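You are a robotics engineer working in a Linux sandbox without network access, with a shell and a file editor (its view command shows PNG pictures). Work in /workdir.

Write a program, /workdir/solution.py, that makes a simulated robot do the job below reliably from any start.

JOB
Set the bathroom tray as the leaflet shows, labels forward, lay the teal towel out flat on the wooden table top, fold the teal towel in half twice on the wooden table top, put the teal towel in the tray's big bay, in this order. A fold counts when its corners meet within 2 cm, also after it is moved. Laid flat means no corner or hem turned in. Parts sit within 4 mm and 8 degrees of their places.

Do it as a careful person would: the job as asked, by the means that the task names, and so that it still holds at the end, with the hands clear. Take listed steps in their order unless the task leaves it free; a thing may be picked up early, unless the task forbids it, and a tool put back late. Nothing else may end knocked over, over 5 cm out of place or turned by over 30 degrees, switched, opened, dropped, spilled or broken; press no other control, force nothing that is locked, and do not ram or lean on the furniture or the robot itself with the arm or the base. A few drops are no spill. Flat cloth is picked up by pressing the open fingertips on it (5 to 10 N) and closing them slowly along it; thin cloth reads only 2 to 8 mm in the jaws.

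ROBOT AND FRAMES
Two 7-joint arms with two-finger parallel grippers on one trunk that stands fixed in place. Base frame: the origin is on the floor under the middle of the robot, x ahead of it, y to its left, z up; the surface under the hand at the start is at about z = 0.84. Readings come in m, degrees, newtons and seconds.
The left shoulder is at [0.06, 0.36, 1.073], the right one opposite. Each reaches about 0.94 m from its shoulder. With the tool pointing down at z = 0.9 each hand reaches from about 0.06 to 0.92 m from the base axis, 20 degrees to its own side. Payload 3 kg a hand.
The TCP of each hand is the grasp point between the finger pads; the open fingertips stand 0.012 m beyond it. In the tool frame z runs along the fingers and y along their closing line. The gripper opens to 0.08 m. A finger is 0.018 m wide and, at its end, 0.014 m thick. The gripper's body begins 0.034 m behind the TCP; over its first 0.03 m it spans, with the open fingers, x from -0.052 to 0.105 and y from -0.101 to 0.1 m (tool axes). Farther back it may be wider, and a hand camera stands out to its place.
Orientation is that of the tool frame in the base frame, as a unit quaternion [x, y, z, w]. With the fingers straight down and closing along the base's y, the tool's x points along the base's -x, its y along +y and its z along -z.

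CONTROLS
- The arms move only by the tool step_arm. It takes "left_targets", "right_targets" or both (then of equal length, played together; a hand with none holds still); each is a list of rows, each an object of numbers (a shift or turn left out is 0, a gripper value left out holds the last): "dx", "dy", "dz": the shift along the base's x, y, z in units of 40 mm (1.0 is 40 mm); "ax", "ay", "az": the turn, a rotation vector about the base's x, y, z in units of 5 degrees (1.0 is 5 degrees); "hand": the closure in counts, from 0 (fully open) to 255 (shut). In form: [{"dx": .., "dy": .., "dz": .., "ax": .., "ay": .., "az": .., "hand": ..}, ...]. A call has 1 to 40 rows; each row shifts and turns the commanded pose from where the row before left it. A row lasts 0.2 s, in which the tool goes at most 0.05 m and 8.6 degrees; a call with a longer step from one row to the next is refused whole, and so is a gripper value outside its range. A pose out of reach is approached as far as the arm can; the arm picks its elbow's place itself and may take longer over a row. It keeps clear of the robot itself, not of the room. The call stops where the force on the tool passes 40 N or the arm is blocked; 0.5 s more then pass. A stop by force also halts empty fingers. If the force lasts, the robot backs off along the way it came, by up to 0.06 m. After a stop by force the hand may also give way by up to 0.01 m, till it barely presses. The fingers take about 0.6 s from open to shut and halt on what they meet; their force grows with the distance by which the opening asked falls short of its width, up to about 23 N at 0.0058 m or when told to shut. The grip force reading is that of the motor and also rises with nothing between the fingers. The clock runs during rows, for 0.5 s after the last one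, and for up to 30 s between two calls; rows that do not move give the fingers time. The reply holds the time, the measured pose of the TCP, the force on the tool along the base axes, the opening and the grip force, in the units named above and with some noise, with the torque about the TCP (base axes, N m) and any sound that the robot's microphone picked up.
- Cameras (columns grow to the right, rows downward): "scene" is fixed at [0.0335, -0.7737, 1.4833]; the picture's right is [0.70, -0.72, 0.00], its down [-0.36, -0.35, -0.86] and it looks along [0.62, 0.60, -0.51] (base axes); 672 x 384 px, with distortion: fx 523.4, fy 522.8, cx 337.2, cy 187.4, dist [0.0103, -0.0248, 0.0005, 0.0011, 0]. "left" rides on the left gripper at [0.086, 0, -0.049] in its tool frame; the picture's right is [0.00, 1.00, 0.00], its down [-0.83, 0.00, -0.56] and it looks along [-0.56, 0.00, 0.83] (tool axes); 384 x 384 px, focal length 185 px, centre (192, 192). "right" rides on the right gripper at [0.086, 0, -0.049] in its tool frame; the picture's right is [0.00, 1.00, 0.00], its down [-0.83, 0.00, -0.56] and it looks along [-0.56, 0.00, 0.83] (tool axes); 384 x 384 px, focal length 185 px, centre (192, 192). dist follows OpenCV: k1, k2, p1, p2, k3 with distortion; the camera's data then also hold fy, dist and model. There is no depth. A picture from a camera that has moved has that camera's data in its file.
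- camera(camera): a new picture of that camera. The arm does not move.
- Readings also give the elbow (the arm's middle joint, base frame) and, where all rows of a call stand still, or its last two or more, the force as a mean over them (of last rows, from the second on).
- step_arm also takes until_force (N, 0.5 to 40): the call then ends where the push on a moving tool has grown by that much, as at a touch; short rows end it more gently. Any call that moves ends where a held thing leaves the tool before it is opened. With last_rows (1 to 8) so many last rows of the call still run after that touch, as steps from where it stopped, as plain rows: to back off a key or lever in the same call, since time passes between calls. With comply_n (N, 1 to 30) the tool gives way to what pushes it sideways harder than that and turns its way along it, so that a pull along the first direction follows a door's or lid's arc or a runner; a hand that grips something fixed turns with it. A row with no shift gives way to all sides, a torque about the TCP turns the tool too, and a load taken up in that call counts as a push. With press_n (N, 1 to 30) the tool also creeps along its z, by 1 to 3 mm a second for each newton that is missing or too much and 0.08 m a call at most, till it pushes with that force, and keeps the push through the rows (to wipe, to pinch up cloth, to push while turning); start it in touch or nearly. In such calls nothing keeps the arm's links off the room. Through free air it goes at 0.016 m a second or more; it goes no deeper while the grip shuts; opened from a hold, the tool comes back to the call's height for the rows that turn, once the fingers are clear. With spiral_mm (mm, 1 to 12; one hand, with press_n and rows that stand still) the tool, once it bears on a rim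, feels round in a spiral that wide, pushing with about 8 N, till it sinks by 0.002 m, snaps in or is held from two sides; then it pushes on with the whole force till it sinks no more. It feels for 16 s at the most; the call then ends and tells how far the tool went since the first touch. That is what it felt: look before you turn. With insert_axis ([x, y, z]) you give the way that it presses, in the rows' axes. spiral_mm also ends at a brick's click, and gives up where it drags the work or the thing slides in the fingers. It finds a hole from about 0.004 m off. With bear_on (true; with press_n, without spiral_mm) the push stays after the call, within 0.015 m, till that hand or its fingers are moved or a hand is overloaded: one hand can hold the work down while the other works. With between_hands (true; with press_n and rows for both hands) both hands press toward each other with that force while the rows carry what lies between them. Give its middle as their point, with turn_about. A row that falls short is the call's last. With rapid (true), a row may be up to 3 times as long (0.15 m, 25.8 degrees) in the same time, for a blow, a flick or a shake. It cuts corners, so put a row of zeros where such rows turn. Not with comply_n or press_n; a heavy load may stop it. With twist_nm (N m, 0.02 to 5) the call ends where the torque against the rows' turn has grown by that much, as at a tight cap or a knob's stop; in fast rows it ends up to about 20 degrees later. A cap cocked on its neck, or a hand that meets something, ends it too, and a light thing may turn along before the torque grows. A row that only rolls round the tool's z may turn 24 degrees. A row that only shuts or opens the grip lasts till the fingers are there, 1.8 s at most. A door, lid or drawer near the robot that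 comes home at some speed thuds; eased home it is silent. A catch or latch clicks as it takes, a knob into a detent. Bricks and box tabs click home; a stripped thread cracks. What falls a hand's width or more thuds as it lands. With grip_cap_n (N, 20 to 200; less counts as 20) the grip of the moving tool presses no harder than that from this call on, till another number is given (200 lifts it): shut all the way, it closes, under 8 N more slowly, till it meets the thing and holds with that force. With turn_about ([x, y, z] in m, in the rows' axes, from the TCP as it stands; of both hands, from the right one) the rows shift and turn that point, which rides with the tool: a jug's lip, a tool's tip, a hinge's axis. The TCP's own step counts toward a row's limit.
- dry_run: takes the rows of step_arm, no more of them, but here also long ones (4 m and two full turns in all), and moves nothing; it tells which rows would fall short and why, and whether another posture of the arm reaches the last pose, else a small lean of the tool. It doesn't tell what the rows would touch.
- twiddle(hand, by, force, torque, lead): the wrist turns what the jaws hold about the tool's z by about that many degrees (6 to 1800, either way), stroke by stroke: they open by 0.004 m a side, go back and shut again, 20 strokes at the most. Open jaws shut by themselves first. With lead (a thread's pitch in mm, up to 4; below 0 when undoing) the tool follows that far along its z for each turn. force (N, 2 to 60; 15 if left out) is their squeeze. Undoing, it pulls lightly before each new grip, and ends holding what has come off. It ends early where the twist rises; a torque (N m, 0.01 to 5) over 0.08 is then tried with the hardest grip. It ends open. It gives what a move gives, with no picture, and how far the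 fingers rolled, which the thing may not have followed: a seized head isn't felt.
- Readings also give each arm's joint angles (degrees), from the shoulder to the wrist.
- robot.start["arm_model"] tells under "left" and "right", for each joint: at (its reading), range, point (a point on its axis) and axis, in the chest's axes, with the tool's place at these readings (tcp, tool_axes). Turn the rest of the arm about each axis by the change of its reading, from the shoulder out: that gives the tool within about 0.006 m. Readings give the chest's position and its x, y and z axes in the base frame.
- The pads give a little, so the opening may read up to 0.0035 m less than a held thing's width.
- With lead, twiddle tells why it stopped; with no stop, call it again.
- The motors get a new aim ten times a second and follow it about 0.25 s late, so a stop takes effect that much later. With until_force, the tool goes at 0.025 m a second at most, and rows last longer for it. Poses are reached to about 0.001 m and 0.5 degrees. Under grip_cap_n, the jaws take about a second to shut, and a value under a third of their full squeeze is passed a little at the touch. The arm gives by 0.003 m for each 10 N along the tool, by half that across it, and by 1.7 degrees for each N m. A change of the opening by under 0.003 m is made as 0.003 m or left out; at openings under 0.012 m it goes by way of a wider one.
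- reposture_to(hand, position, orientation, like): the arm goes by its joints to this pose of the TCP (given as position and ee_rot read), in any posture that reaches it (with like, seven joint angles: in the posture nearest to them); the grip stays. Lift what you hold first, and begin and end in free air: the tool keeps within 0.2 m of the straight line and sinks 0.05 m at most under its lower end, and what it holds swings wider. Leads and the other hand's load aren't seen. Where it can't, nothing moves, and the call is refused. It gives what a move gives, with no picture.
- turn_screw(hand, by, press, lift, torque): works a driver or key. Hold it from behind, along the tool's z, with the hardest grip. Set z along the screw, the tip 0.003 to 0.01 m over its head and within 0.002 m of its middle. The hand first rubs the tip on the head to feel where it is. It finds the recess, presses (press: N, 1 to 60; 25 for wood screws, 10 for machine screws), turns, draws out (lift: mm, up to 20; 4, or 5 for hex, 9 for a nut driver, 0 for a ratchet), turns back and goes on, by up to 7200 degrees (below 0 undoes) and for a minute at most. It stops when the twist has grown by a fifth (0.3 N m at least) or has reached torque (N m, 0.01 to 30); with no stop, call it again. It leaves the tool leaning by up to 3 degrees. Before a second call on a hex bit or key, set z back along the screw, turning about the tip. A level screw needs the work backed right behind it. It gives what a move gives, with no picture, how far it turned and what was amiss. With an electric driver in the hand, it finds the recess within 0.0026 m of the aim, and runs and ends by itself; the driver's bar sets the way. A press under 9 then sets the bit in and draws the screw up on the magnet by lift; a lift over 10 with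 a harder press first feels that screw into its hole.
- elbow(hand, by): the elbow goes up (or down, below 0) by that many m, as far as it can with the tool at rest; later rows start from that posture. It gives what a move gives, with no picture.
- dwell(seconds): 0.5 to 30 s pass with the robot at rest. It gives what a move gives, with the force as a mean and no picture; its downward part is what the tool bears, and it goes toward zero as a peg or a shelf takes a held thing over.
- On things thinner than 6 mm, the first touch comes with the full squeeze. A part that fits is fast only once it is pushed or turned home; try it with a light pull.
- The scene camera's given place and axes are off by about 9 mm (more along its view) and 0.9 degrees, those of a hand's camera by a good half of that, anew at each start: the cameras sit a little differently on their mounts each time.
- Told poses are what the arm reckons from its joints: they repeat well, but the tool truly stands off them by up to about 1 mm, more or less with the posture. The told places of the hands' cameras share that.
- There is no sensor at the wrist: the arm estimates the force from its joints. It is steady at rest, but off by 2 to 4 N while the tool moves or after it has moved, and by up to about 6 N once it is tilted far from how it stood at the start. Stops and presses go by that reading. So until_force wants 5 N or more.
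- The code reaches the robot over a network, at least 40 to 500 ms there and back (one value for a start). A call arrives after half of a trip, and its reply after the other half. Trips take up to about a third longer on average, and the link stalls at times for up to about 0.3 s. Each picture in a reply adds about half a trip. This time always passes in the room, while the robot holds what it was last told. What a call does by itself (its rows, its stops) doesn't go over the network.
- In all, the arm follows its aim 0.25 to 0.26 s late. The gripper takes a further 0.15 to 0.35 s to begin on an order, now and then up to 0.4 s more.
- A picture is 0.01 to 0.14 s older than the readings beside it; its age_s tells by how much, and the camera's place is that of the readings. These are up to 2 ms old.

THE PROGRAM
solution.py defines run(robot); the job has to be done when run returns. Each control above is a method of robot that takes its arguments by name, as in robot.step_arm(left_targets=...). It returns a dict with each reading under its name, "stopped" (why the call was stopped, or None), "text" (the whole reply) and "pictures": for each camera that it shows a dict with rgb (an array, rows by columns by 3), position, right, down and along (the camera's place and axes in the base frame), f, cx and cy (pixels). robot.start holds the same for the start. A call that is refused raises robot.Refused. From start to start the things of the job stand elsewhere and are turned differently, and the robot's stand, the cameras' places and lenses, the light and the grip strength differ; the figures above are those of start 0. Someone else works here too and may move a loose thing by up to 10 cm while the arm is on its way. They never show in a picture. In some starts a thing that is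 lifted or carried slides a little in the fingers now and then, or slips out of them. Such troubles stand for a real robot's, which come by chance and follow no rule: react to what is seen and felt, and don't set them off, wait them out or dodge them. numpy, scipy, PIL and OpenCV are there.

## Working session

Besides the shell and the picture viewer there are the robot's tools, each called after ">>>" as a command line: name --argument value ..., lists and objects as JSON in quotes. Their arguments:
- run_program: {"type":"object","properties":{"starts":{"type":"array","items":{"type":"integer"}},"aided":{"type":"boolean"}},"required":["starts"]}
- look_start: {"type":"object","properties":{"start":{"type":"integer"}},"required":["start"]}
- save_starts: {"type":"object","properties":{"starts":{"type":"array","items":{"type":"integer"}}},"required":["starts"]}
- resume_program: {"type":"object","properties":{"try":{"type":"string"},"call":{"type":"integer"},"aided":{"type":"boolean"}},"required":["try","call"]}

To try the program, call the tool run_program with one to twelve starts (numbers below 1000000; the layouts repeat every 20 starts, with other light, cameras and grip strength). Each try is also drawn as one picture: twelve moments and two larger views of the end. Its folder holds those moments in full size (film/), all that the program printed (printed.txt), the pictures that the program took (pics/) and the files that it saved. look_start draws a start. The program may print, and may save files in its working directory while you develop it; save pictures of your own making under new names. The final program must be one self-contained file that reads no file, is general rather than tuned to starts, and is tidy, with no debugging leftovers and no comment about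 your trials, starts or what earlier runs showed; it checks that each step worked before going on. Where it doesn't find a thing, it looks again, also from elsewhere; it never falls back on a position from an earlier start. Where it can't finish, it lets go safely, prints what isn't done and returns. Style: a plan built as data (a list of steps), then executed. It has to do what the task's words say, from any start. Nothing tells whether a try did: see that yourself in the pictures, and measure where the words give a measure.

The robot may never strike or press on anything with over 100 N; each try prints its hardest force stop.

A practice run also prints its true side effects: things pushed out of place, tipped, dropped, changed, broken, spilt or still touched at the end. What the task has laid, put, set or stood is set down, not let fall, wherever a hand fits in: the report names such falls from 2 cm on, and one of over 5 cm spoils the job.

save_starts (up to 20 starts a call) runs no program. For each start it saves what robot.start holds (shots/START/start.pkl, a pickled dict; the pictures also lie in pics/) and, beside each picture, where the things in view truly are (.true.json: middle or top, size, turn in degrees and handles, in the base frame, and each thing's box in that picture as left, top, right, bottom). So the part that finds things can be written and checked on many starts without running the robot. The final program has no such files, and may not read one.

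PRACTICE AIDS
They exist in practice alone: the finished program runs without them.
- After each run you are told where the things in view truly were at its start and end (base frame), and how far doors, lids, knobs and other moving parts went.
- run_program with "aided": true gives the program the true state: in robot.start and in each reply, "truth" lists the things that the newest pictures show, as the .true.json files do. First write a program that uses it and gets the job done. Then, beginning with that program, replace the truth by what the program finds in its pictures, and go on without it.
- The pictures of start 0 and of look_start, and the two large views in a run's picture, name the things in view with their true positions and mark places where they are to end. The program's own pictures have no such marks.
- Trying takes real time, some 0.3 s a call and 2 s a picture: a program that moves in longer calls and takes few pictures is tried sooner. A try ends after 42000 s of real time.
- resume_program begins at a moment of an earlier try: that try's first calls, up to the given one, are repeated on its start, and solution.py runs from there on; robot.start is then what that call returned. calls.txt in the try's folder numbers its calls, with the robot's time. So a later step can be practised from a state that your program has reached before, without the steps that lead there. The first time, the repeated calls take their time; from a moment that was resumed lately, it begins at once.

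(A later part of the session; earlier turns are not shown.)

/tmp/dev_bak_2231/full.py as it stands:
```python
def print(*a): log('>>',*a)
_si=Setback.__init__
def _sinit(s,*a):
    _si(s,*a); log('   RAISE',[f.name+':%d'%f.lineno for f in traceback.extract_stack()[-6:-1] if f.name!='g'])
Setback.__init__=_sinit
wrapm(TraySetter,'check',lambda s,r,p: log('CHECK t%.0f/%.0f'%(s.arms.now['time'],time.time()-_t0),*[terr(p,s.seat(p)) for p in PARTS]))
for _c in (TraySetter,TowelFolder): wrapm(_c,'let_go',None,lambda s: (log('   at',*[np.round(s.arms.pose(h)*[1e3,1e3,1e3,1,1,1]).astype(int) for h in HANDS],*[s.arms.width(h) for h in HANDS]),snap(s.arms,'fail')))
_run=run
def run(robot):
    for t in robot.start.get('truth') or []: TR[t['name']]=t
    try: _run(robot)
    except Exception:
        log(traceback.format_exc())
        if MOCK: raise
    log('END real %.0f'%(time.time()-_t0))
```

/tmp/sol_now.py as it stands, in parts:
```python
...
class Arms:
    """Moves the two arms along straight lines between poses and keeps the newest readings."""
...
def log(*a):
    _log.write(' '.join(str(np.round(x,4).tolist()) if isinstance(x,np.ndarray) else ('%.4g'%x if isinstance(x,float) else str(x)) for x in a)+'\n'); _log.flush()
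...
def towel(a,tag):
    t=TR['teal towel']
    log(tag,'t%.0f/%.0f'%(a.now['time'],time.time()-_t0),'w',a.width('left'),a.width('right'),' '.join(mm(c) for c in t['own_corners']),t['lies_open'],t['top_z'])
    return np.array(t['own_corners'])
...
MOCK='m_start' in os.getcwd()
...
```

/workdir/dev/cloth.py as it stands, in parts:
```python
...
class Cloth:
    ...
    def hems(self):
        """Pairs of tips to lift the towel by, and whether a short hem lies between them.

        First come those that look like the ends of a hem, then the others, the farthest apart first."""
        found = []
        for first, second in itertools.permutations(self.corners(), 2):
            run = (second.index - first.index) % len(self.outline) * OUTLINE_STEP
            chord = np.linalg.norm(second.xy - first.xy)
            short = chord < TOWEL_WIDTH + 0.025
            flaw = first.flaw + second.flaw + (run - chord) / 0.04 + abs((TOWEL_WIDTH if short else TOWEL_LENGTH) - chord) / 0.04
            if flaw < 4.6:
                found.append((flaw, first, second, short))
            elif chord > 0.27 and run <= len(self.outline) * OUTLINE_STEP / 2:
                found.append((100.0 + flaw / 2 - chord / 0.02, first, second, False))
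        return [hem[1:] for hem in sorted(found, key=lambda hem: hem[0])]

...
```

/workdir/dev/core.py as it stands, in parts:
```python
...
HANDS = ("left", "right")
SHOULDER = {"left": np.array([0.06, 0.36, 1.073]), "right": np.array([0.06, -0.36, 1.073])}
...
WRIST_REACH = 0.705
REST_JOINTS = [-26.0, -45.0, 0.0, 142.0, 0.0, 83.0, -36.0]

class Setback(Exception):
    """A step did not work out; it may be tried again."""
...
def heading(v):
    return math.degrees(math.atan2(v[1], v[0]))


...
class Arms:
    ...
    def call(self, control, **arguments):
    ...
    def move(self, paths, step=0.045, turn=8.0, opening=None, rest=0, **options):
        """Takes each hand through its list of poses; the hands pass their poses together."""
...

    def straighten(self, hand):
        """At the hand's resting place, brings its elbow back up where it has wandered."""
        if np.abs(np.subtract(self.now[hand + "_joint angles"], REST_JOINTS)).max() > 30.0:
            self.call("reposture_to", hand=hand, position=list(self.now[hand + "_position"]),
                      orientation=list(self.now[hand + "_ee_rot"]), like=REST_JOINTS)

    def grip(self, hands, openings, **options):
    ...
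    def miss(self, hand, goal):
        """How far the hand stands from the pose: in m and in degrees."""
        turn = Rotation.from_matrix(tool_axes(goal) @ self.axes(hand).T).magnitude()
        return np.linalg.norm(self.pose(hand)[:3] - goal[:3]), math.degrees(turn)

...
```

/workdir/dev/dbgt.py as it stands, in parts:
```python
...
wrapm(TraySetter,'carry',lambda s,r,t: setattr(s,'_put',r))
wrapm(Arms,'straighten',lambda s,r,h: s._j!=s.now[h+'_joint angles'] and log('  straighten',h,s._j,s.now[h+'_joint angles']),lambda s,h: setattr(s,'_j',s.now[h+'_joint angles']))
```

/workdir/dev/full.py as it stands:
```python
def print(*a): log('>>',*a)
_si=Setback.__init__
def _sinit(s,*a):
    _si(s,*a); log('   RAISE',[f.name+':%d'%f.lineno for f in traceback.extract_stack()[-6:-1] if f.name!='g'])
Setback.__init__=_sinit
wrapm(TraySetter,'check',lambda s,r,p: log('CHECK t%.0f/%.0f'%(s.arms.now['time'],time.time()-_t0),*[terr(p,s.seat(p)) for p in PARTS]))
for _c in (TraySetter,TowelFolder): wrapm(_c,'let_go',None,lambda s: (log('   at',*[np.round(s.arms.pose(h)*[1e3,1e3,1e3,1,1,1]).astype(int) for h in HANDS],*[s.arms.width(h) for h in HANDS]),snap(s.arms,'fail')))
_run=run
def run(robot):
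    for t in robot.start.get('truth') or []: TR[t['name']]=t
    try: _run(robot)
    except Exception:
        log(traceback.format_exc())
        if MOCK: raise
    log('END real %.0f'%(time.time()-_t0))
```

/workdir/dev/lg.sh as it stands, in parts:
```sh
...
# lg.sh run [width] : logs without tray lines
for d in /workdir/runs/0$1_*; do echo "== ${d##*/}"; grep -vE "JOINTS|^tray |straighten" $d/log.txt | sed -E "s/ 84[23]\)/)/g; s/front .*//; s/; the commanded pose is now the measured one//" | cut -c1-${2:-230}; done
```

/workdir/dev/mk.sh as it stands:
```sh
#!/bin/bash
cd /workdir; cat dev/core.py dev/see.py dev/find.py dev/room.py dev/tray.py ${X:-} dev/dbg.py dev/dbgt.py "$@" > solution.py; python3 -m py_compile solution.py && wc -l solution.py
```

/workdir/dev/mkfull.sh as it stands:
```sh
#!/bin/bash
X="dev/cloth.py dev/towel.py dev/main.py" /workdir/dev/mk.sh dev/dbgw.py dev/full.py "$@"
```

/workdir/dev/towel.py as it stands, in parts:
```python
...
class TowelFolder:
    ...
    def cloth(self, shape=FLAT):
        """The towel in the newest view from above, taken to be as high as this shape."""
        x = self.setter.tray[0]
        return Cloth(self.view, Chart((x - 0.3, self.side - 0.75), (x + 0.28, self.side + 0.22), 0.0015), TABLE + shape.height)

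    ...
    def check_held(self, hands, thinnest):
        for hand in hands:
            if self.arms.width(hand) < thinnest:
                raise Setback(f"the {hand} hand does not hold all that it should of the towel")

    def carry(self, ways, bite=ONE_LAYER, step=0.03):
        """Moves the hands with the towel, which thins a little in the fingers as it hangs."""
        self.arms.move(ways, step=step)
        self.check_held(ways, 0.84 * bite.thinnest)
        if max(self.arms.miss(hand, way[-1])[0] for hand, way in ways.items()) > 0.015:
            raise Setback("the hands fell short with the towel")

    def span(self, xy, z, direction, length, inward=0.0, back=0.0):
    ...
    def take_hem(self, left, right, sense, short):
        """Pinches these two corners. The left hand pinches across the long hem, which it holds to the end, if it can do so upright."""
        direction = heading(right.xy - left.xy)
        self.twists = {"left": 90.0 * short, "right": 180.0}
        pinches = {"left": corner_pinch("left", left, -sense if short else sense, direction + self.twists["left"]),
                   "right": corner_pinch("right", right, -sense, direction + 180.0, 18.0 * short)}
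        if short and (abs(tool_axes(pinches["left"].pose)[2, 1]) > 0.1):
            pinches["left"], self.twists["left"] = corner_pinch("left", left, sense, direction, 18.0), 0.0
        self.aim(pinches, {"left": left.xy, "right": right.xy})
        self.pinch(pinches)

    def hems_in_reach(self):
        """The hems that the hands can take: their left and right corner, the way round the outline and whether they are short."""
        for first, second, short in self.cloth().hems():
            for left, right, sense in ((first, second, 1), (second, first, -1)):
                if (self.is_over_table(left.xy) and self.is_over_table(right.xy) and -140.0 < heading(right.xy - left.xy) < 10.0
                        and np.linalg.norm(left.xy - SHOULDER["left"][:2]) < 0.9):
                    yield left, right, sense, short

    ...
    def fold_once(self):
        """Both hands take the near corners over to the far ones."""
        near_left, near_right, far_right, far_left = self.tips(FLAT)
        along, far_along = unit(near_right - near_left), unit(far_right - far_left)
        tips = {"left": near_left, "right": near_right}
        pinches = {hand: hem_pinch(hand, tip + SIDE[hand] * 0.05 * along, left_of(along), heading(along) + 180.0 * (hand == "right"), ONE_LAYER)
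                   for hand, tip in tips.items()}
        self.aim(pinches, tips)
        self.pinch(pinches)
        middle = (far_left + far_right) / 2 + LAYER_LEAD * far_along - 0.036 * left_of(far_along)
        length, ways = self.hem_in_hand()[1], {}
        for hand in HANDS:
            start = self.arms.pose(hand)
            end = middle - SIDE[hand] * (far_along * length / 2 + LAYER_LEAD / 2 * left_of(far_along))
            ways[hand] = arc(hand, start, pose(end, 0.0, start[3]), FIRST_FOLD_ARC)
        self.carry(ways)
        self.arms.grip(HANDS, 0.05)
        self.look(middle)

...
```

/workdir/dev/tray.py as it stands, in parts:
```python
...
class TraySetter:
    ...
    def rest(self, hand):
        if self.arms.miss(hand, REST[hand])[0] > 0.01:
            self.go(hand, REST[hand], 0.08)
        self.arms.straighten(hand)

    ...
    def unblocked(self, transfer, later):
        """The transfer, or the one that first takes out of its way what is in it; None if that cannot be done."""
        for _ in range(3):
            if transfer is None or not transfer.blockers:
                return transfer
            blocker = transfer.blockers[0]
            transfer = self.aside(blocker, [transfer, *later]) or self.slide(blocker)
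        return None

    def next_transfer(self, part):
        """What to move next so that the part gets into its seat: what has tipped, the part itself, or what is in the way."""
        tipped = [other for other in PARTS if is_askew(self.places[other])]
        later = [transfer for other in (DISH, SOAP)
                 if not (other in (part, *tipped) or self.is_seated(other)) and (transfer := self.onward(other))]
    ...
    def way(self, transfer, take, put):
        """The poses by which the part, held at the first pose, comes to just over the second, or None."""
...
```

>>> run_program --starts '[8,28,48,68]' --aided true

```text
start 8: the program ran to its end; ended at 54 s after 25 calls; force stops 0; side effects: none; picture: runs/036_start8/film.png
truly, at the start (base frame, m): shampoo refill middle [0.54, -0.045, 0.894], turned -60.0 degrees; shower gel refill middle [0.514, 0.067, 0.894], turned 22.0 degrees; body lotion refill middle [0.54, 0.012, 0.894], turned -70.0 degrees; tooth mug middle [0.45, 0.06, 0.887], turned -90.0 degrees; china soap dish middle [0.455, -0.032, 0.856], turned -10.0 degrees; lemon soap middle [0.367, 0.045, 0.856], turned -102.0 degrees; mug cover middle [0.365, -0.04, 0.854], turned -90.0 degrees; teal towel middle [0.461, -0.337, 0.86], its own corners [[0.541, -0.248, 0.843], [0.467, -0.322, 0.843], [0.289, -0.302, 0.843], [0.469, -0.499, 0.843]], 35% lying open; wooden table top top [0.695, -0.35, 0.84], turned -90.0 degrees; tray's big bay top [0.455, 0.014, 0.846], turned -90.0 degrees; wooden bathroom tray middle [0.455, 0.06, 0.855], turned -90.0 degrees; yellow t-shirt middle [0.418, 0.357, 0.89], its own corners (two of the hem, then the upper outer ends) [[0.41, 0.437, 0.858], [0.421, 0.365, 0.857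], [0.32, 0.308, 0.857], [0.494, 0.412, 0.857]], the middle of its top edge [0.394, 0.27, 0.864], 20% lying open; small blue tub middle [0.409, 0.361, 0.894], turned -90.0 degrees
truly, at the end (base frame, m): shampoo refill middle [0.54, -0.045, 0.894], turned -60.0 degrees; shower gel refill middle [0.514, 0.067, 0.894], turned 22.0 degrees; body lotion refill middle [0.54, 0.012, 0.894], turned -70.0 degrees; tooth mug middle [0.45, 0.06, 0.887], turned -90.0 degrees; china soap dish middle [0.455, -0.032, 0.856], turned -10.0 degrees; lemon soap middle [0.367, 0.045, 0.856], turned -102.0 degrees; mug cover middle [0.365, -0.04, 0.854], turned -90.0 degrees; teal towel middle [0.461, -0.337, 0.86], its own corners [[0.541, -0.248, 0.843], [0.467, -0.322, 0.843], [0.289, -0.302, 0.843], [0.469, -0.499, 0.843]], 35% lying open; wooden table top top [0.695, -0.35, 0.84], turned -90.0 degrees; tray's big bay top [0.455, 0.014, 0.846], turned -90.0 degrees; wooden bathroom tray middle [0.455, 0.06, 0.855], turned -90.0 degrees; bathroom tray leaflet middle [0.795, -0.475, 0.973], turned -90.0 degrees; film sleeve middle [0.6, -0.65, 0.84], its own corners [[0.66, -0.73, 0.84], [0.66, -0.57, 0.84], [0.54, -0.57, 0.84], [0.54, -0.73, 0.84]], 100% lying open
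truly, parts that move: laundry scale pan slides from 0 (shut) to 30 (open) mm: 0.3 at the start, 0.3 to 0.3 on the way, 0.3 at the end; stud press lever turns from 0 (shut) to 38 (open) degrees: -0 at the start, -0 to -0 on the way, -0 at the end; stud press ram slides from 0 (shut) to 46 (open) mm: -0 at the start, -0 to -0 on the way, -0 at the end; spray bottle trigger turns from 0 (shut) to 20 (open) degrees: -0 at the start, -0 to -0 on the way, -0 at the end

start 28: the program ran to its end; ended at 49 s after 25 calls; force stops 0; side effects: none; picture: runs/036_start28/film.png
truly, at the start (base frame, m): shampoo refill middle [0.54, -0.045, 0.894], turned -60.0 degrees; shower gel refill middle [0.514, 0.067, 0.894], turned 22.0 degrees; body lotion refill middle [0.54, 0.012, 0.894], turned -70.0 degrees; tooth mug middle [0.45, 0.06, 0.887], turned -90.0 degrees; china soap dish middle [0.455, -0.032, 0.856], turned -10.0 degrees; lemon soap middle [0.367, 0.045, 0.856], turned -102.0 degrees; mug cover middle [0.365, -0.04, 0.854], turned -90.0 degrees; teal towel middle [0.461, -0.337, 0.86], its own corners [[0.541, -0.248, 0.843], [0.467, -0.322, 0.843], [0.289, -0.302, 0.843], [0.469, -0.499, 0.843]], 35% lying open; wooden table top top [0.695, -0.35, 0.84], turned -90.0 degrees; tray's big bay top [0.455, 0.014, 0.846], turned -90.0 degrees; stud press lever middle [0.806, 0.01, 1.162], turned to -0.0 degrees (shut 0.0, open 38.0); wooden bathroom tray middle [0.455, 0.06, 0.855], turned -90.0 degrees; bathroom tray leaflet middle [0.795, -0.475, 0.973], turned -90.0 degrees; film sleeve middle [0.6, -0.65, 0.84], its own corners [[0.66, -0.73, 0.84], [0.66, -0.57, 0.84], [0.54, -0.57, 0.84], [0.54, -0.73, 0.84]], 100% lying open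; press stud middle [0.73, -0.01, 0.842], turned 90.0 degrees; press stud middle [0.73, -0.045, 0.842], turned 90.0 degrees
truly, at the end (base frame, m): shampoo refill middle [0.54, -0.045, 0.894], turned -60.0 degrees; shower gel refill middle [0.514, 0.067, 0.894], turned 22.0 degrees; body lotion refill middle [0.54, 0.012, 0.894], turned -70.0 degrees; tooth mug middle [0.45, 0.06, 0.887], turned -90.0 degrees; china soap dish middle [0.455, -0.032, 0.856], turned -10.0 degrees; lemon soap middle [0.367, 0.045, 0.856], turned -102.0 degrees; mug cover middle [0.365, -0.04, 0.854], turned -90.0 degrees; teal towel middle [0.461, -0.337, 0.86], its own corners [[0.541, -0.248, 0.843], [0.467, -0.322, 0.843], [0.289, -0.302, 0.843], [0.469, -0.499, 0.843]], 35% lying open; wooden table top top [0.695, -0.35, 0.84], turned -90.0 degrees; tray's big bay top [0.455, 0.014, 0.846], turned -90.0 degrees; wooden bathroom tray middle [0.455, 0.06, 0.855], turned -90.0 degrees; bathroom tray leaflet middle [0.795, -0.475, 0.973], turned -90.0 degrees; press stud middle [0.73, -0.08, 0.842], turned 90.0 degrees; film sleeve middle [0.6, -0.65, 0.84], its own corners [[0.66, -0.73, 0.84], [0.66, -0.57, 0.84], [0.54, -0.57, 0.84], [0.54, -0.73, 0.84]], 100% lying open; press stud middle [0.73, -0.045, 0.842], turned 90.0 degrees; press stud middle [0.73, -0.01, 0.842], turned 90.0 degrees
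truly, parts that move: stud press lever turns from 0 (shut) to 38 (open) degrees: -0 at the start, -0 to -0 on the way, -0 at the end; laundry scale pan slides from 0 (shut) to 30 (open) mm: 0.3 at the start, 0.3 to 0.3 on the way, 0.3 at the end; stud press ram slides from 0 (shut) to 46 (open) mm: -0 at the start, -0 to -0 on the way, -0 at the end; spray bottle trigger turns from 0 (shut) to 20 (open) degrees: -0 at the start, -0 to -0 on the way, -0 at the end

start 48: the program ran to its end; ended at 58 s after 25 calls; force stops 0; side effects: none; picture: runs/036_start48/film.png
truly, at the start (base frame, m): shampoo refill middle [0.54, -0.045, 0.894], turned -60.0 degrees; shower gel refill middle [0.514, 0.067, 0.894], turned 22.0 degrees; body lotion refill middle [0.54, 0.012, 0.894], turned -70.0 degrees; tooth mug middle [0.45, 0.06, 0.887], turned -90.0 degrees; china soap dish middle [0.455, -0.032, 0.856], turned -10.0 degrees; lemon soap middle [0.367, 0.045, 0.856], turned -102.0 degrees; mug cover middle [0.365, -0.04, 0.854], turned -90.0 degrees; teal towel middle [0.461, -0.337, 0.86], its own corners [[0.541, -0.248, 0.843], [0.467, -0.322, 0.843], [0.289, -0.302, 0.843], [0.469, -0.499, 0.843]], 35% lying open; wooden table top top [0.695, -0.35, 0.84], turned -90.0 degrees; tray's big bay top [0.455, 0.014, 0.846], turned -90.0 degrees; wooden bathroom tray middle [0.455, 0.06, 0.855], turned -90.0 degrees; yellow t-shirt middle [0.418, 0.357, 0.89], its own corners (two of the hem, then the upper outer ends) [[0.41, 0.437, 0.858], [0.421, 0.365, 0.857], [0.32, 0.308, 0.857], [0.494, 0.412, 0.857]], the middle of its top edge [0.394, 0.27, 0.864], 20% lying open; bathroom tray leaflet middle [0.795, -0.475, 0.973], turned -90.0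 degrees
truly, at the end (base frame, m): shampoo refill middle [0.54, -0.045, 0.894], turned -60.0 degrees; shower gel refill middle [0.514, 0.067, 0.894], turned 22.0 degrees; body lotion refill middle [0.54, 0.012, 0.894], turned -70.0 degrees; tooth mug middle [0.45, 0.06, 0.887], turned -90.0 degrees; china soap dish middle [0.455, -0.032, 0.856], turned -10.0 degrees; lemon soap middle [0.367, 0.045, 0.856], turned -102.0 degrees; mug cover middle [0.365, -0.04, 0.854], turned -90.0 degrees; teal towel middle [0.461, -0.337, 0.86], its own corners [[0.541, -0.248, 0.843], [0.467, -0.322, 0.843], [0.289, -0.302, 0.843], [0.469, -0.499, 0.843]], 35% lying open; wooden table top top [0.695, -0.35, 0.84], turned -90.0 degrees; tray's big bay top [0.455, 0.014, 0.846], turned -90.0 degrees; wooden bathroom tray middle [0.455, 0.06, 0.855], turned -90.0 degrees; bathroom tray leaflet middle [0.795, -0.475, 0.973], turned -90.0 degrees; film sleeve middle [0.6, -0.65, 0.84], its own corners [[0.66, -0.73, 0.84], [0.66, -0.57, 0.84], [0.54, -0.57, 0.84], [0.54, -0.73, 0.84]], 100% lying open
truly, parts that move: laundry scale pan slides from 0 (shut) to 30 (open) mm: 0.3 at the start, 0.3 to 0.3 on the way, 0.3 at the end; stud press lever turns from 0 (shut) to 38 (open) degrees: -0 at the start, -0 to -0 on the way, -0 at the end; stud press ram slides from 0 (shut) to 46 (open) mm: -0 at the start, -0 to -0 on the way, -0 at the end; spray bottle trigger turns from 0 (shut) to 20 (open) degrees: -0 at the start, -0 to -0 on the way, -0 at the end

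start 68: the program ran to its end; ended at 48 s after 25 calls; force stops 0; side effects: none; picture: runs/036_start68/film.png
truly, at the start (base frame, m): shampoo refill middle [0.54, -0.045, 0.894], turned -60.0 degrees; shower gel refill middle [0.514, 0.067, 0.894], turned 22.0 degrees; body lotion refill middle [0.54, 0.012, 0.894], turned -70.0 degrees; tooth mug middle [0.45, 0.06, 0.887], turned -90.0 degrees; china soap dish middle [0.455, -0.032, 0.856], turned -10.0 degrees; lemon soap middle [0.367, 0.045, 0.856], turned -102.0 degrees; mug cover middle [0.365, -0.04, 0.854], turned -90.0 degrees; teal towel middle [0.461, -0.337, 0.86], its own corners [[0.541, -0.248, 0.843], [0.467, -0.322, 0.843], [0.289, -0.302, 0.843], [0.469, -0.499, 0.843]], 35% lying open; wooden table top top [0.695, -0.35, 0.84], turned -90.0 degrees; tray's big bay top [0.455, 0.014, 0.846], turned -90.0 degrees; wooden bathroom tray middle [0.455, 0.06, 0.855], turned -90.0 degrees; bathroom tray leaflet middle [0.795, -0.475, 0.973], turned -90.0 degrees; yellow t-shirt middle [0.418, 0.357, 0.89], its own corners (two of the hem, then the upper outer ends) [[0.41, 0.437, 0.858], [0.421, 0.365, 0.857], [0.32, 0.308, 0.857], [0.494, 0.412, 0.857]], the middle of its top edge [0.394, 0.27, 0.864], 20% lying open; small blue tub middle [0.409, 0.361, 0.894], turned -90.0 degrees; film sleeve middle [0.6, -0.65, 0.84], its own corners [[0.66, -0.73, 0.84], [0.66, -0.57, 0.84], [0.54, -0.57, 0.84], [0.54, -0.73, 0.84]], 100% lying open
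truly, at the end (base frame, m): shampoo refill middle [0.54, -0.045, 0.894], turned -60.0 degrees; shower gel refill middle [0.514, 0.067, 0.894], turned 22.0 degrees; body lotion refill middle [0.54, 0.012, 0.894], turned -70.0 degrees; tooth mug middle [0.45, 0.06, 0.887], turned -90.0 degrees; china soap dish middle [0.455, -0.032, 0.856], turned -10.0 degrees; lemon soap middle [0.367, 0.045, 0.856], turned -102.0 degrees; mug cover middle [0.365, -0.04, 0.854], turned -90.0 degrees; teal towel middle [0.461, -0.337, 0.86], its own corners [[0.541, -0.248, 0.843], [0.467, -0.322, 0.843], [0.289, -0.302, 0.843], [0.469, -0.499, 0.843]], 35% lying open; wooden table top top [0.695, -0.35, 0.84], turned -90.0 degrees; tray's big bay top [0.455, 0.014, 0.846], turned -90.0 degrees; wooden bathroom tray middle [0.455, 0.06, 0.855], turned -90.0 degrees; bathroom tray leaflet middle [0.795, -0.475, 0.973], turned -90.0 degrees; press stud middle [0.73, -0.08, 0.842], turned 90.0 degrees; film sleeve middle [0.6, -0.65, 0.84], its own corners [[0.66, -0.73, 0.84], [0.66, -0.57, 0.84], [0.54, -0.57, 0.84], [0.54, -0.73, 0.84]], 100% lying open; press stud middle [0.73, -0.045, 0.842], turned 90.0 degrees; press stud middle [0.73, -0.01, 0.842], turned 90.0 degrees
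truly, parts that move: laundry scale pan slides from 0 (shut) to 30 (open) mm: 0.3 at the start, 0.3 to 0.3 on the way, 0.3 at the end; stud press lever turns from 0 (shut) to 38 (open) degrees: -0 at the start, -0 to -0 on the way, -0 at the end; stud press ram slides from 0 (shut) to 46 (open) mm: -0 at the start, -0 to -0 on the way, -0 at the end; spray bottle trigger turns from 0 (shut) to 20 (open) degrees: -0 at the start, -0 to -0 on the way, -0 at the end
```

```bash
cd /workdir; for s in 8 28 48 68; do echo == $s; grep -E "el \(|NOTE|elbow|^\(|SETB" runs/036_start$s/log.txt | sed -E "s/\['(.)[a-z_]*'\]/\1/; s/\) el \([^)]*\) \[[^]]*\]/)/; s/would fall short.*\(row/(row/" | cut -c1-130 | awk 'NR==2||NR==4||NR==7||NR>9'; done
```

```text
== 8
l (340 500 1180) (559 -329 1160) el (212 -373 1362) [-17, 14, 22, 87, -2, 114, 6]
[] (321 -312 985) (458 -472 984) el (106 -368 1396) [-28, -7, 10, 137, 6, 67, -169]
d (315 -182 985) (323 -407 985) el (-81 -276 1355) [-26, -44, 9, 170, 23, 62, -124]
h (222 -162 985) (486 -127 985) el (77 -262 1384) [-47, -15, 75, 136, 19, 49, 15]
d (222 -162 985) (486 -127 985) el (77 -262 1384) [-47, -15, 75, 136, 19, 49, 15]
h (280 -146 1181) (280 -445 1180) el (-13 -146 1309) [-61, -56, 29, 141, 10, 105, 45]
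h (280 -146 1181) (280 -527 1180) el (22 -182 1344) [-66, -47, 26, 138, 4, 98, 40]
h (560 -146 985) (560 -519 986) el (146 -407 1385) [-72, 4, 54, 129, -4, 49, 76]
[] (381 -120 1031) (469 -388 1113) el (21 -224 1368) [-52, -35, 41, 138, 23, 72, 33]
(-1, 0, 0) every row is in reachh
(0, -1, 0) left hand (row 11: the arm would meet the other arm; short by 0.004 m and 0.0 degrees; no clear post
(-0.7, -0.7, 0) left hand (row 18: the arm would meet the other arm; short by 0.007 m and 0.0 degrees; no clear post
   NOTE ['right hand out of reach, approached as far as the arm can: row 1'] w 0.0499 0.0499
elbow 0.1 [0.0011, -0.3179, 1.392] [-19.5, -26.5, 13.8, 138.5, 6.7, 67.8, 47.4] 52.1
elbow -0.05 [0.0399, -0.175, 1.3411] [-64.1, -42.7, 49.6, 136.6, 32.0, 76.9, 25.5] 54.1
== 28
l (341 500 1180) (558 -329 1160) el (210 -346 1363) [9, 13, -7, 87, 3, 114, 2]
[] (314 -318 986) (452 -477 985) el (96 -386 1397) [1, -8, -19, 138, 2, 67, -167]
d (314 -181 984) (323 -407 984) el (-113 -371 1350) [-4, -46, -16, 171, 3, 58, -108]
h (217 -162 985) (480 -126 985) el (103 -321 1394) [2, -5, 26, 138, 4, 47, 26]
d (217 -162 985) (480 -128 985) el (103 -321 1394) [2, -5, 26, 138, 3, 47, 27]
h (274 -146 1181) (274 -444 1180) el (-89 -268 1349) [-28, -47, 8, 141, -2, 105, 67]
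h (274 -146 1180) (273 -526 1180) el (-60 -285 1368) [-31, -40, 1, 138, -10, 101, 59]
h (553 -146 985) (554 -518 985) el (145 -388 1387) [-24, 1, 7, 131, 0, 48, 73]
[] (381 -120 1030) (468 -388 1112) el (-2 -330 1392) [-14, -26, 10, 139, 4, 67, 49]
(-1, 0, 0) every row is in reachh
(0, -1, 0) left hand (row 13: the arm would meet the other arm; short by 0.004 m and 0.0 degrees; no clear post
(-0.7, -0.7, 0) left hand (row 24: the arm would meet the other arm; short by 0.009 m and 0.0 degrees; no clear post
   NOTE ['right hand out of reach, approached as far as the arm can: row 1'] w 0.0499 0.0499
elbow 0.1 [-0.002, -0.3301, 1.392] [-14.5, -26.4, 9.5, 138.8, 4.5, 67.3, 49.2] 47.3
elbow -0.05 [0.036, -0.182, 1.346] [-62.2, -41.6, 48.3, 136.9, 30.7, 75.9, 26.5] 49.1
== 48
l (340 500 1180) (560 -330 1160) el (216 -411 1356) [-42, 19, 54, 87, -8, 115, 13]
h (321 -305 1029) (458 -480 1027) el (102 -328 1395) [-59, -12, 39, 134, 12, 74, -174]
d (634 -182 1269) (639 -407 1270) el (175 -411 1374) [-54, 10, 50, 81, 7, 94, -96]
d (223 -162 985) (541 -219 1050) el (71 -154 1326) [-70, -40, 76, 127, 42, 70, -60]
h (222 -162 985) (487 -127 985) el (99 -304 1392) [-26, -7, 55, 137, 8, 47, 23]
d (222 -162 985) (487 -127 984) el (100 -305 1392) [-26, -6, 55, 137, 7, 47, 23]
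h (280 -145 1180) (279 -446 1180) el (-46 -186 1328) [-50, -52, 22, 141, 6, 104, 53]
h (280 -145 1180) (280 -526 1180) el (-13 -218 1358) [-54, -43, 18, 138, -1, 98, 48]
h (560 -146 984) (560 -519 986) el (147 -396 1386) [-52, 2, 34, 130, -2, 48, 74]
[] (380 -120 1031) (469 -388 1112) el (10 -264 1381) [-39, -31, 31, 138, 16, 69, 39]
(-1, 0, 0) every row is in reachh
(0, -1, 0) left hand (row 12: the arm would meet the other arm; short by 0.005 m and 0.0 degrees; no clear post
(-0.7, -0.7, 0) left hand (row 21: the arm would meet the other arm; short by 0.01 m and 0.0 degrees; no clear postu
   NOTE ['right hand out of reach, approached as far as the arm can: row 1'] w 0.0499 0.0499
elbow 0.1 [0.0041, -0.2891, 1.3869] [-30.7, -28.5, 23.6, 138.7, 12.0, 68.1, 43.3] 56
elbow -0.05 [0.0407, -0.17, 1.3381] [-65.0, -43.6, 50.1, 136.8, 33.1, 77.0, 25.0] 57.7
== 68
l (340 500 1180) (560 -329 1160) el (209 -329 1362) [26, 14, -26, 87, 6, 114, -1]
[] (323 -314 984) (456 -471 986) el (94 -403 1395) [22, -9, -39, 137, 0, 67, -163]
d (315 -182 984) (323 -407 985) el (-129 -429 1330) [8, -50, -31, 171, -10, 59, -98]
h (224 -162 985) (488 -127 986) el (113 -328 1394) [21, -4, 8, 136, 0, 47, 28]
d (224 -162 985) (488 -127 985) el (112 -328 1394) [21, -4, 8, 137, 1, 46, 28]
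h (282 -145 1180) (281 -447 1181) el (-112 -336 1350) [-10, -47, -4, 141, -7, 104, 77]
h (282 -145 1180) (281 -526 1179) el (-89 -342 1363) [-13, -42, -12, 137, -14, 101, 68]
h (561 -146 985) (561 -519 985) el (151 -386 1386) [-4, 2, -14, 130, 0, 48, 72]
[] (380 -119 1030) (467 -389 1112) el (-5 -378 1392) [5, -26, -8, 139, -4, 68, 56]
(-1, 0, 0) every row is in reachh
(0, -1, 0) left hand (row 15: the arm would meet the other arm; short by 0.01 m and 0.0 degrees; no clear postu
(-0.7, -0.7, 0) left hand (row 26: the arm would meet the other arm; short by 0.007 m and 0.0 degrees; no clear post
   NOTE ['right hand out of reach, approached as far as the arm can: row 1'] w 0.0499 0.0499
elbow 0.1 [-0.005, -0.3778, 1.3929] [5.3, -26.2, -8.3, 138.9, -3.9, 67.5, 56.2] 46.3
elbow -0.05 [0.013, -0.537, 1.3429] [55.3, -42.2, -49.0, 136.9, -31.4, 76.4, 79.9] 48.2
```

```bash
cd /workdir; for s in 68; do grep -E "el \(" runs/036_start$s/log.txt | sed -E "s/\['(.)[a-z_]*'\]/\1/; s/\] \(.*/]/" | cut -c1-130; done; head -1 runs/036_start68/log.txt; grep straighten runs/035_start608/log.txt | tail -3; grep -c straighten runs/035_start608/log.txt
```

```text
[]
l (340 500 1180) el (-90 289 1354) [-26, -45, -1, 143, 0, 83, -36]
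h (322 -313 986) el (59 72 1227) [-76, -54, 121, 73, 48, 81, 39]
[]
d (603 -182 1280) el (209 150 1274) [-108, -44, 115, 47, 57, 86, 35]
d (634 -182 1270) el (217 149 1267) [-110, -46, 116, 48, 60, 80, 29]
d (315 -182 984) el (-15 171 1329) [-45, -32, 104, 121, 54, 48, 30]
d (223 -162 985) el (-57 225 1346) [-22, -30, 92, 132, 53, 44, 37]
d (223 -162 985) el (-56 225 1347) [-22, -30, 92, 132, 53, 44, 37]
h (224 -162 985) el (-56 225 1347) [-22, -30, 92, 132, 53, 44, 37]
d (224 -162 985) el (-56 225 1347) [-22, -30, 92, 132, 53, 44, 37]
h (282 -145 1180) el (74 247 1379) [-53, -10, 108, 97, 25, 91, -38]
h (282 -145 1180) el (74 248 1379) [-53, -10, 108, 97, 25, 91, -38]
h (561 -146 985) el (155 103 1250) [-96, -48, 124, 81, 40, 72, -65]
[]
[] (340 500 1180) el (-131 490 1304) [23, -57, -33, 141, -27, 92, -7] (340 -500 1180) el (-120 -362 1346) [-6, -47, -14, 142, -11, 84, -25]
  straighten left [-122.1, 81.5, 138.5, 136.7, -45.3, 113.5, 18.4] [-26.1, -44.9, -0.5, 142.2, -0.1, 83.2, -36.2]
  straighten right [-133.1, 72.7, 139.3, 138.5, -40.1, 104.8, 10.2] [-25.9, -45.4, -0.4, 142.7, -0.2, 82.6, -36.1]
2
```

```bash
cd /workdir; python3 - <<'E'
import re
def sub(f,a,b,n=1):
    s=open(f).read(); assert s.count(a)==n,(f,a,s.count(a)); open(f,'w').write(s.replace(a,b))
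sub('dev/core.py','REST_JOINTS = [-26.0, -45.0, 0.0, 142.0, 0.0, 83.0, -36.0]','ELBOW_UP = [-26.0, -45.0, 0.0, 142.0, 0.0, 83.0, -36.0]\nELBOW_OUT = [25.0, -57.0, -35.0, 141.0, -27.0, 92.0, -6.0]')
sub('dev/core.py','''    def straighten(self, hand):
        """At the hand's resting place, brings its elbow back up where it has wandered."""
        if np.abs(np.subtract(self.now[hand + "_joint angles"], REST_JOINTS)).max() > 30.0:
            self.call("reposture_to", hand=hand, position=list(self.now[hand + "_position"]),
                      orientation=list(self.now[hand + "_ee_rot"]), like=REST_JOINTS)
''','''    def straighten(self, hand, posture):
        """With the hand in free air, brings its arm near to this posture where the elbow has wandered."""
        if abs(self.now[hand + "_joint angles"][0] - posture[0]) > 25.0:
            self.call("reposture_to", hand=hand, position=list(self.now[hand + "_position"]),
                      orientation=list(self.now[hand + "_ee_rot"]), like=posture)
''')
sub('dev/tray.py','self.arms.straighten(hand)','self.arms.straighten(hand, ELBOW_UP)')
sub('dev/dbgt.py',"lambda s,r,h: s._j!=s.now[h+'_joint angles'] and log('  straighten',h,s._j,s.now[h+'_joint angles']),lambda s,h:","lambda s,r,h,p: s._j!=s.now[h+'_joint angles'] and log('  straighten',h,s._j,s.now[h+'_joint angles']),lambda s,h,p:")
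sub('dev/towel.py','''        self.arms.move(ways, step=step)
        self.check_held(ways, 0.84 * bite.thinnest)
        if max(self.arms.miss(hand, way[-1])[0] for hand, way in ways.items()) > 0.015:
            raise Setback("the hands fell short with the towel")
''','''        for _ in range(3):
            self.arms.move(ways, step=step)
            self.check_held(ways, 0.84 * bite.thinnest)
            misses = np.max([[self.arms.miss(hand, p)[0] for p in way] for hand, way in ways.items()], 0)
            if misses[-1] <= 0.015:
                return
            for hand in ways:
                self.arms.call("elbow", hand=hand, by=0.1)
            ways = {hand: way[np.argmin(misses):] for hand, way in ways.items()}
        raise Setback("the hands fell short with the towel")
''')
sub('dev/towel.py','''        direction = heading(right.xy - left.xy)
        self.twists =''','''        for hand in HANDS:
            self.arms.straighten(hand, ELBOW_OUT)
        direction = heading(right.xy - left.xy)
        self.twists =''')
sub('dev/cloth.py','if flaw < 4.6:','if flaw < 4.6 and chord > 0.17:')
sub('dev/towel.py','''                        and np.linalg.norm(left.xy - SHOULDER["left"][:2]) < 0.9):''','''                        and np.linalg.norm(left.xy - SHOULDER["left"][:2]) < 0.9):''')
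E
grep -n "elbow\|reposture" dev/mock.py | head; cat dev/mocktray.py
```

```text
if MOCK:
    def _sv(s):
        s.tray=s.first_tray=np.r_[TR['teal towel']['centre'][0]-.006,TR['teal towel']['centre'][1]+.397,TABLE,0]; s.places={p:s.seat(p) for p in PARTS}; s.eyes.mounts['right']=np.zeros(6); s.use('left')
    TraySetter.survey=_sv
```

```bash
cd /workdir; dev/mkfull.sh dev/mocktray.py; for n in 0 8 16; do python3 dev/mock.py $n >/dev/null 2>/tmp/err; tail -3 /tmp/err; grep ">>" /tmp/m_start$n/log.txt | tail -3; done; python3 - <<'E'
s=open('/workdir/dev/full.py').read()
s=s.replace("_run=run\n","""_mp=make_plan
def make_plan(*a):
    P=_mp(*a)
    for s in P[-4:]: s.tries=3
    return P
_c2=Arms.call
def _limit(s,c,**k):
    if time.time()-_t0>5400 and not MOCK: raise RuntimeError('real time is up')
    return _c2(s,c,**k)
Arms.call=_limit
_run=run
""")
open('/workdir/dev/full.py','w').write(s)
E
dev/mkfull.sh
```

```text
2104 solution.py
>> done: fold the towel again
>> done: put the towel in the bay
>> the job is done
>> done: fold the towel again
>> done: put the towel in the bay
>> the job is done
>> done: fold the towel again
>> done: put the towel in the bay
>> the job is done
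2110 solution.py
```

>>> run_program --starts '[627,628,636,621]' --aided true

```text
start 627: the program ran to its end; ended at 748 s after 388 calls; force stops 1, the hardest at 40 N; side effects: teal towel is still touched; picture: runs/037_start627/film.png
truly, at the start (base frame, m): shampoo refill middle [0.629, -0.134, 0.894], turned -60.0 degrees; shower gel refill middle [0.645, -0.051, 0.894], turned 66.0 degrees; body lotion refill middle [0.516, -0.208, 0.888], turned -154.0 degrees; tooth mug middle [0.55, -0.04, 0.887], turned -90.0 degrees; china soap dish middle [0.555, -0.132, 0.856], turned -10.0 degrees; lemon soap middle [0.467, -0.055, 0.856], turned -102.0 degrees; mug cover middle [0.465, -0.14, 0.854], turned -90.0 degrees; teal towel middle [0.561, -0.437, 0.86], its own corners [[0.641, -0.348, 0.843], [0.567, -0.422, 0.843], [0.389, -0.402, 0.843], [0.569, -0.599, 0.843]], 35% lying open; wooden table top top [0.795, -0.45, 0.84], turned -90.0 degrees; tray's big bay top [0.555, -0.086, 0.846], turned -90.0 degrees; small cream tub middle [0.522, 0.451, 0.902], turned -90.0 degrees; yellow t-shirt middle [0.518, 0.257, 0.89], its own corners (two of the hem, then the upper outer ends) [[0.51, 0.337, 0.858], [0.521, 0.266, 0.857], [0.42, 0.208, 0.857], [0.594, 0.312, 0.857]], the middle of its top edge [0.494, 0.17, 0.864], 20% lying open; small blue tub middle [0.509, 0.261, 0.894], turned -90.0 degrees
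truly, at the end (base frame, m): shampoo refill middle [0.663, 0.059, 0.894], turned -92.0 degrees; shower gel refill middle [0.623, 0.06, 0.894], turned -91.0 degrees; body lotion refill middle [0.581, 0.06, 0.894], turned -89.0 degrees; tooth mug middle [0.526, 0.059, 0.887], turned -120.0 degrees; china soap dish middle [0.451, 0.059, 0.872], turned 91.0 degrees; lemon soap middle [0.45, 0.059, 0.883], turned -90.0 degrees; mug cover middle [0.526, 0.06, 0.923], turned -89.0 degrees; teal towel middle [0.385, -0.381, 1.013], its own corners [[0.386, -0.168, 0.913], [0.372, -0.22, 1.161], [0.372, -0.566, 1.158], [0.378, -0.564, 0.866]], 19% lying open; wooden table top top [0.795, -0.45, 0.84], turned -90.0 degrees; tray's big bay top [0.555, -0.085, 0.846], turned -90.0 degrees; wooden bathroom tray middle [0.554, -0.039, 0.855], turned -90.0 degrees
truly, parts that move: laundry scale pan slides from 0 (shut) to 30 (open) mm: 0.3 at the start, 0.3 to 0.3 on the way, 0.3 at the end; stud press lever turns from 0 (shut) to 38 (open) degrees: -0 at the start, -0 to -0 on the way, -0 at the end; stud press ram slides from 0 (shut) to 46 (open) mm: -0 at the start, -0 to -0 on the way, -0 at the end

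start 628: the program ran to its end; ended at 649 s after 354 calls; force stops 0; side effects: none; picture: runs/037_start628/film.png
truly, at the start (base frame, m): shampoo refill middle [0.54, -0.045, 0.894], turned -60.0 degrees; shower gel refill middle [0.514, 0.067, 0.894], turned 22.0 degrees; body lotion refill middle [0.54, 0.012, 0.894], turned -70.0 degrees; tooth mug middle [0.45, 0.06, 0.887], turned -90.0 degrees; china soap dish middle [0.455, -0.032, 0.856], turned -10.0 degrees; lemon soap middle [0.367, 0.045, 0.856], turned -102.0 degrees; mug cover middle [0.365, -0.04, 0.854], turned -90.0 degrees; teal towel middle [0.461, -0.337, 0.86], its own corners [[0.541, -0.248, 0.843], [0.467, -0.322, 0.843], [0.289, -0.302, 0.843], [0.469, -0.499, 0.843]], 35% lying open; wooden table top top [0.695, -0.35, 0.84], turned -90.0 degrees; tray's big bay top [0.455, 0.014, 0.846], turned -90.0 degrees; stud press lever middle [0.806, 0.01, 1.162], turned to -0.0 degrees (shut 0.0, open 38.0); wooden bathroom tray middle [0.455, 0.06, 0.855], turned -90.0 degrees; face towel middle [0.72, 0.33, 1.039], its own corners [[0.852, 0.264, 1.037], [0.851, 0.269, 1.042], [0.59, 0.27, 1.043], [0.591, 0.266, 1.037]], 52% lying open; laundry scale pan middle [0.72, 0.33, 1.035], slid to 0.0003 (shut 0.0, open 0.03); stud press ram middle [0.855, 0.01, 0.986], slid to -0.0 (shut 0.0, open 0.046); press stud middle [0.73, 0.025, 0.842], turned 90.0 degrees
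truly, at the end (base frame, m): shampoo refill middle [0.565, 0.159, 0.894], turned -93.0 degrees; shower gel refill middle [0.524, 0.159, 0.894], turned -90.0 degrees; body lotion refill middle [0.481, 0.158, 0.894], turned -90.0 degrees; tooth mug middle [0.428, 0.158, 0.887], turned -45.0 degrees; china soap dish middle [0.35, 0.158, 0.872], turned 90.0 degrees; lemon soap middle [0.353, 0.158, 0.883], turned -90.0 degrees; mug cover middle [0.427, 0.159, 0.923], turned -45.0 degrees; teal towel middle [0.454, 0.018, 0.858], its own corners [[0.546, 0.091, 0.859], [0.541, 0.088, 0.868], [0.544, 0.085, 0.849], [0.551, 0.081, 0.852]], 26% lying open; wooden table top top [0.695, -0.35, 0.84], turned -90.0 degrees; tray's big bay top [0.455, 0.014, 0.846], turned -90.0 degrees; yellow t-shirt middle [0.418, 0.357, 0.89], its own corners (two of the hem, then the upper outer ends) [[0.41, 0.437, 0.858], [0.421, 0.365, 0.857], [0.32, 0.308, 0.857], [0.494, 0.412, 0.857]], the middle of its top edge [0.394, 0.27, 0.864], 20% lying open; small blue tub middle [0.409, 0.361, 0.894], turned -90.0 degrees; face towel middle [0.72, 0.33, 1.039], its own corners [[0.852, 0.264, 1.037], [0.851, 0.269, 1.042], [0.59, 0.27, 1.043], [0.591, 0.266, 1.037]], 52% lying open; laundry scale pan middle [0.72, 0.33, 1.035], slid to 0.0003 (shut 0.0, open 0.03)
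truly, parts that move: stud press lever turns from 0 (shut) to 38 (open) degrees: -0 at the start, -0 to -0 on the way, -0 at the end; laundry scale pan slides from 0 (shut) to 30 (open) mm: 0.3 at the start, 0.3 to 0.3 on the way, 0.3 at the end; stud press ram slides from 0 (shut) to 46 (open) mm: -0 at the start, -0 to -0 on the way, -0 at the end; bag sealer arm turns from 0 (shut) to 24 (open) degrees: -0 at the start, -0 to -0 on the way, -0 at the end; spray bottle trigger turns from 0 (shut) to 20 (open) degrees: -0 at the start, -0 to -0 on the way, -0 at the end

start 636: the program ran to its end; ended at 585 s after 288 calls; force stops 1, the hardest at 40 N; side effects: none; picture: runs/037_start636/film.png
truly, at the start (base frame, m): shampoo refill middle [0.54, -0.145, 0.894], turned -60.0 degrees; shower gel refill middle [0.521, -0.028, 0.894], turned 88.0 degrees; body lotion refill middle [0.54, -0.088, 0.894], turned -70.0 degrees; tooth mug middle [0.45, -0.04, 0.887], turned -90.0 degrees; china soap dish middle [0.455, -0.132, 0.856], turned -10.0 degrees; lemon soap middle [0.367, -0.055, 0.856], turned -102.0 degrees; mug cover middle [0.365, -0.14, 0.854], turned -90.0 degrees; teal towel middle [0.461, -0.437, 0.86], its own corners [[0.541, -0.348, 0.843], [0.467, -0.422, 0.843], [0.289, -0.402, 0.843], [0.469, -0.599, 0.843]], 35% lying open; wooden table top top [0.695, -0.45, 0.84], turned -90.0 degrees; tray's big bay top [0.455, -0.086, 0.846], turned -90.0 degrees; wooden bathroom tray middle [0.455, -0.04, 0.855], turned -90.0 degrees; stud press lever middle [0.806, -0.09, 1.162], turned to -0.0 degrees (shut 0.0, open 38.0); stud press ram middle [0.855, -0.09, 0.986], slid to -0.0 (shut 0.0, open 0.046); face towel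 middle [0.72, 0.23, 1.039], its own corners [[0.852, 0.164, 1.037], [0.851, 0.169, 1.042], [0.59, 0.17, 1.043], [0.591, 0.166, 1.037]], 52% lying open; laundry scale pan middle [0.72, 0.23, 1.035], slid to 0.0003 (shut 0.0, open 0.03); film sleeve middle [0.6, -0.75, 0.84], its own corners [[0.66, -0.83, 0.84], [0.66, -0.67, 0.84], [0.54, -0.67, 0.84], [0.54, -0.83, 0.84]], 100% lying open
truly, at the end (base frame, m): shampoo refill middle [0.566, 0.059, 0.894], turned -90.0 degrees; shower gel refill middle [0.522, 0.057, 0.894], turned -87.0 degrees; body lotion refill middle [0.481, 0.057, 0.894], turned -89.0 degrees; tooth mug middle [0.428, 0.059, 0.887], turned -104.0 degrees; china soap dish middle [0.352, 0.058, 0.872], turned 91.0 degrees; lemon soap middle [0.351, 0.056, 0.883], turned -90.0 degrees; mug cover middle [0.427, 0.059, 0.923], turned -120.0 degrees; teal towel middle [0.553, -0.426, 0.85], its own corners [[0.437, -0.25, 0.854], [0.526, -0.216, 0.85], [0.563, -0.621, 0.843], [0.546, -0.642, 0.843]], 42% lying open; wooden table top top [0.695, -0.45, 0.84], turned -90.0 degrees; tray's big bay top [0.455, -0.086, 0.846], turned -90.0 degrees; small cream tub middle [0.422, 0.451, 0.902], turned -90.0 degrees; yellow t-shirt middle [0.418, 0.257, 0.89], its own corners (two of the hem, then the upper outer ends) [[0.41, 0.337, 0.858], [0.421, 0.265, 0.857], [0.32, 0.208, 0.857], [0.494, 0.312, 0.857]], the middle of its top edge [0.394, 0.17, 0.864], 20% lying open; small blue tub middle [0.409, 0.261, 0.894], turned -90.0 degrees
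truly, parts that move: stud press lever turns from 0 (shut) to 38 (open) degrees: -0 at the start, -0 to -0 on the way, -0 at the end; stud press ram slides from 0 (shut) to 46 (open) mm: -0 at the start, -0 to -0 on the way, -0 at the end; laundry scale pan slides from 0 (shut) to 30 (open) mm: 0.3 at the start, 0.3 to 0.3 on the way, 0.3 at the end; spray bottle trigger turns from 0 (shut) to 20 (open) degrees: -0 at the start, -0 to -0 on the way, -0 at the end

start 621: the program ran to its end; ended at 562 s after 309 calls; force stops 0; side effects: none; picture: runs/037_start621/film.png
truly, at the start (base frame, m): shampoo refill middle [0.514, -0.16, 0.888], turned 31.0 degrees; shower gel refill middle [0.523, 0.019, 0.894], turned 11.0 degrees; body lotion refill middle [0.541, -0.073, 0.894], turned 133.0 degrees; tooth mug middle [0.456, 0.024, 0.887], turned 69.0 degrees; china soap dish middle [0.455, -0.082, 0.856], turned -10.0 degrees; lemon soap middle [0.367, -0.005, 0.856], turned -102.0 degrees; mug cover middle [0.365, -0.09, 0.854], turned -90.0 degrees; teal towel middle [0.461, -0.387, 0.86], its own corners [[0.541, -0.298, 0.843], [0.467, -0.372, 0.843], [0.289, -0.352, 0.843], [0.469, -0.549, 0.843]], 35% lying open; wooden table top top [0.695, -0.4, 0.84], turned -90.0 degrees; tray's big bay top [0.455, -0.036, 0.846], turned -90.0 degrees; wooden bathroom tray middle [0.455, 0.01, 0.855], turned -90.0 degrees; stud press lever middle [0.806, -0.04, 1.162], turned to -0.0 degrees (shut 0.0, open 38.0); press stud middle [0.73, -0.025, 0.842], turned 90.0 degrees; press stud middle [0.73, -0.06, 0.842], turned 90.0 degrees; press stud middle [0.73, -0.095, 0.842], turned 90.0 degrees; press stud middle [0.73, -0.13, 0.842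], turned 90.0 degrees
truly, at the end (base frame, m): shampoo refill middle [0.565, 0.107, 0.894], turned -93.0 degrees; shower gel refill middle [0.524, 0.108, 0.894], turned -91.0 degrees; body lotion refill middle [0.48, 0.108, 0.894], turned -89.0 degrees; tooth mug middle [0.427, 0.107, 0.887], turned 53.0 degrees; china soap dish middle [0.35, 0.108, 0.872], turned 90.0 degrees; lemon soap middle [0.352, 0.109, 0.883], turned -90.0 degrees; mug cover middle [0.427, 0.108, 0.923], turned -92.0 degrees; teal towel middle [0.475, -0.032, 0.859], its own corners [[0.573, 0.033, 0.854], [0.586, 0.024, 0.849], [0.547, 0.039, 0.887], [0.571, 0.036, 0.859]], 27% lying open; wooden table top top [0.695, -0.4, 0.84], turned -90.0 degrees; tray's big bay top [0.455, -0.036, 0.846], turned -90.0 degrees; small cream tub middle [0.422, 0.501, 0.902], turned -90.0 degrees; yellow t-shirt middle [0.418, 0.307, 0.89], its own corners (two of the hem, then the upper outer ends) [[0.41, 0.387, 0.858], [0.421, 0.315, 0.857], [0.32, 0.258, 0.857], [0.494, 0.362, 0.857]], the middle of its top edge [0.394, 0.219, 0.864], 20% lying open; small blue tub middle [0.409, 0.311, 0.894], turned -90.0 degrees
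truly, parts that move: stud press lever turns from 0 (shut) to 38 (open) degrees: -0 at the start, -0 to -0 on the way, -0 at the end; laundry scale pan slides from 0 (shut) to 30 (open) mm: 0.3 at the start, 0.3 to 0.3 on the way, 0.3 at the end; stud press ram slides from 0 (shut) to 46 (open) mm: -0 at the start, -0 to -0 on the way, -0 at the end; spray bottle trigger turns from 0 (shut) to 20 (open) degrees: -0 at the start, -0 to -0 on the way, -0 at the end
```

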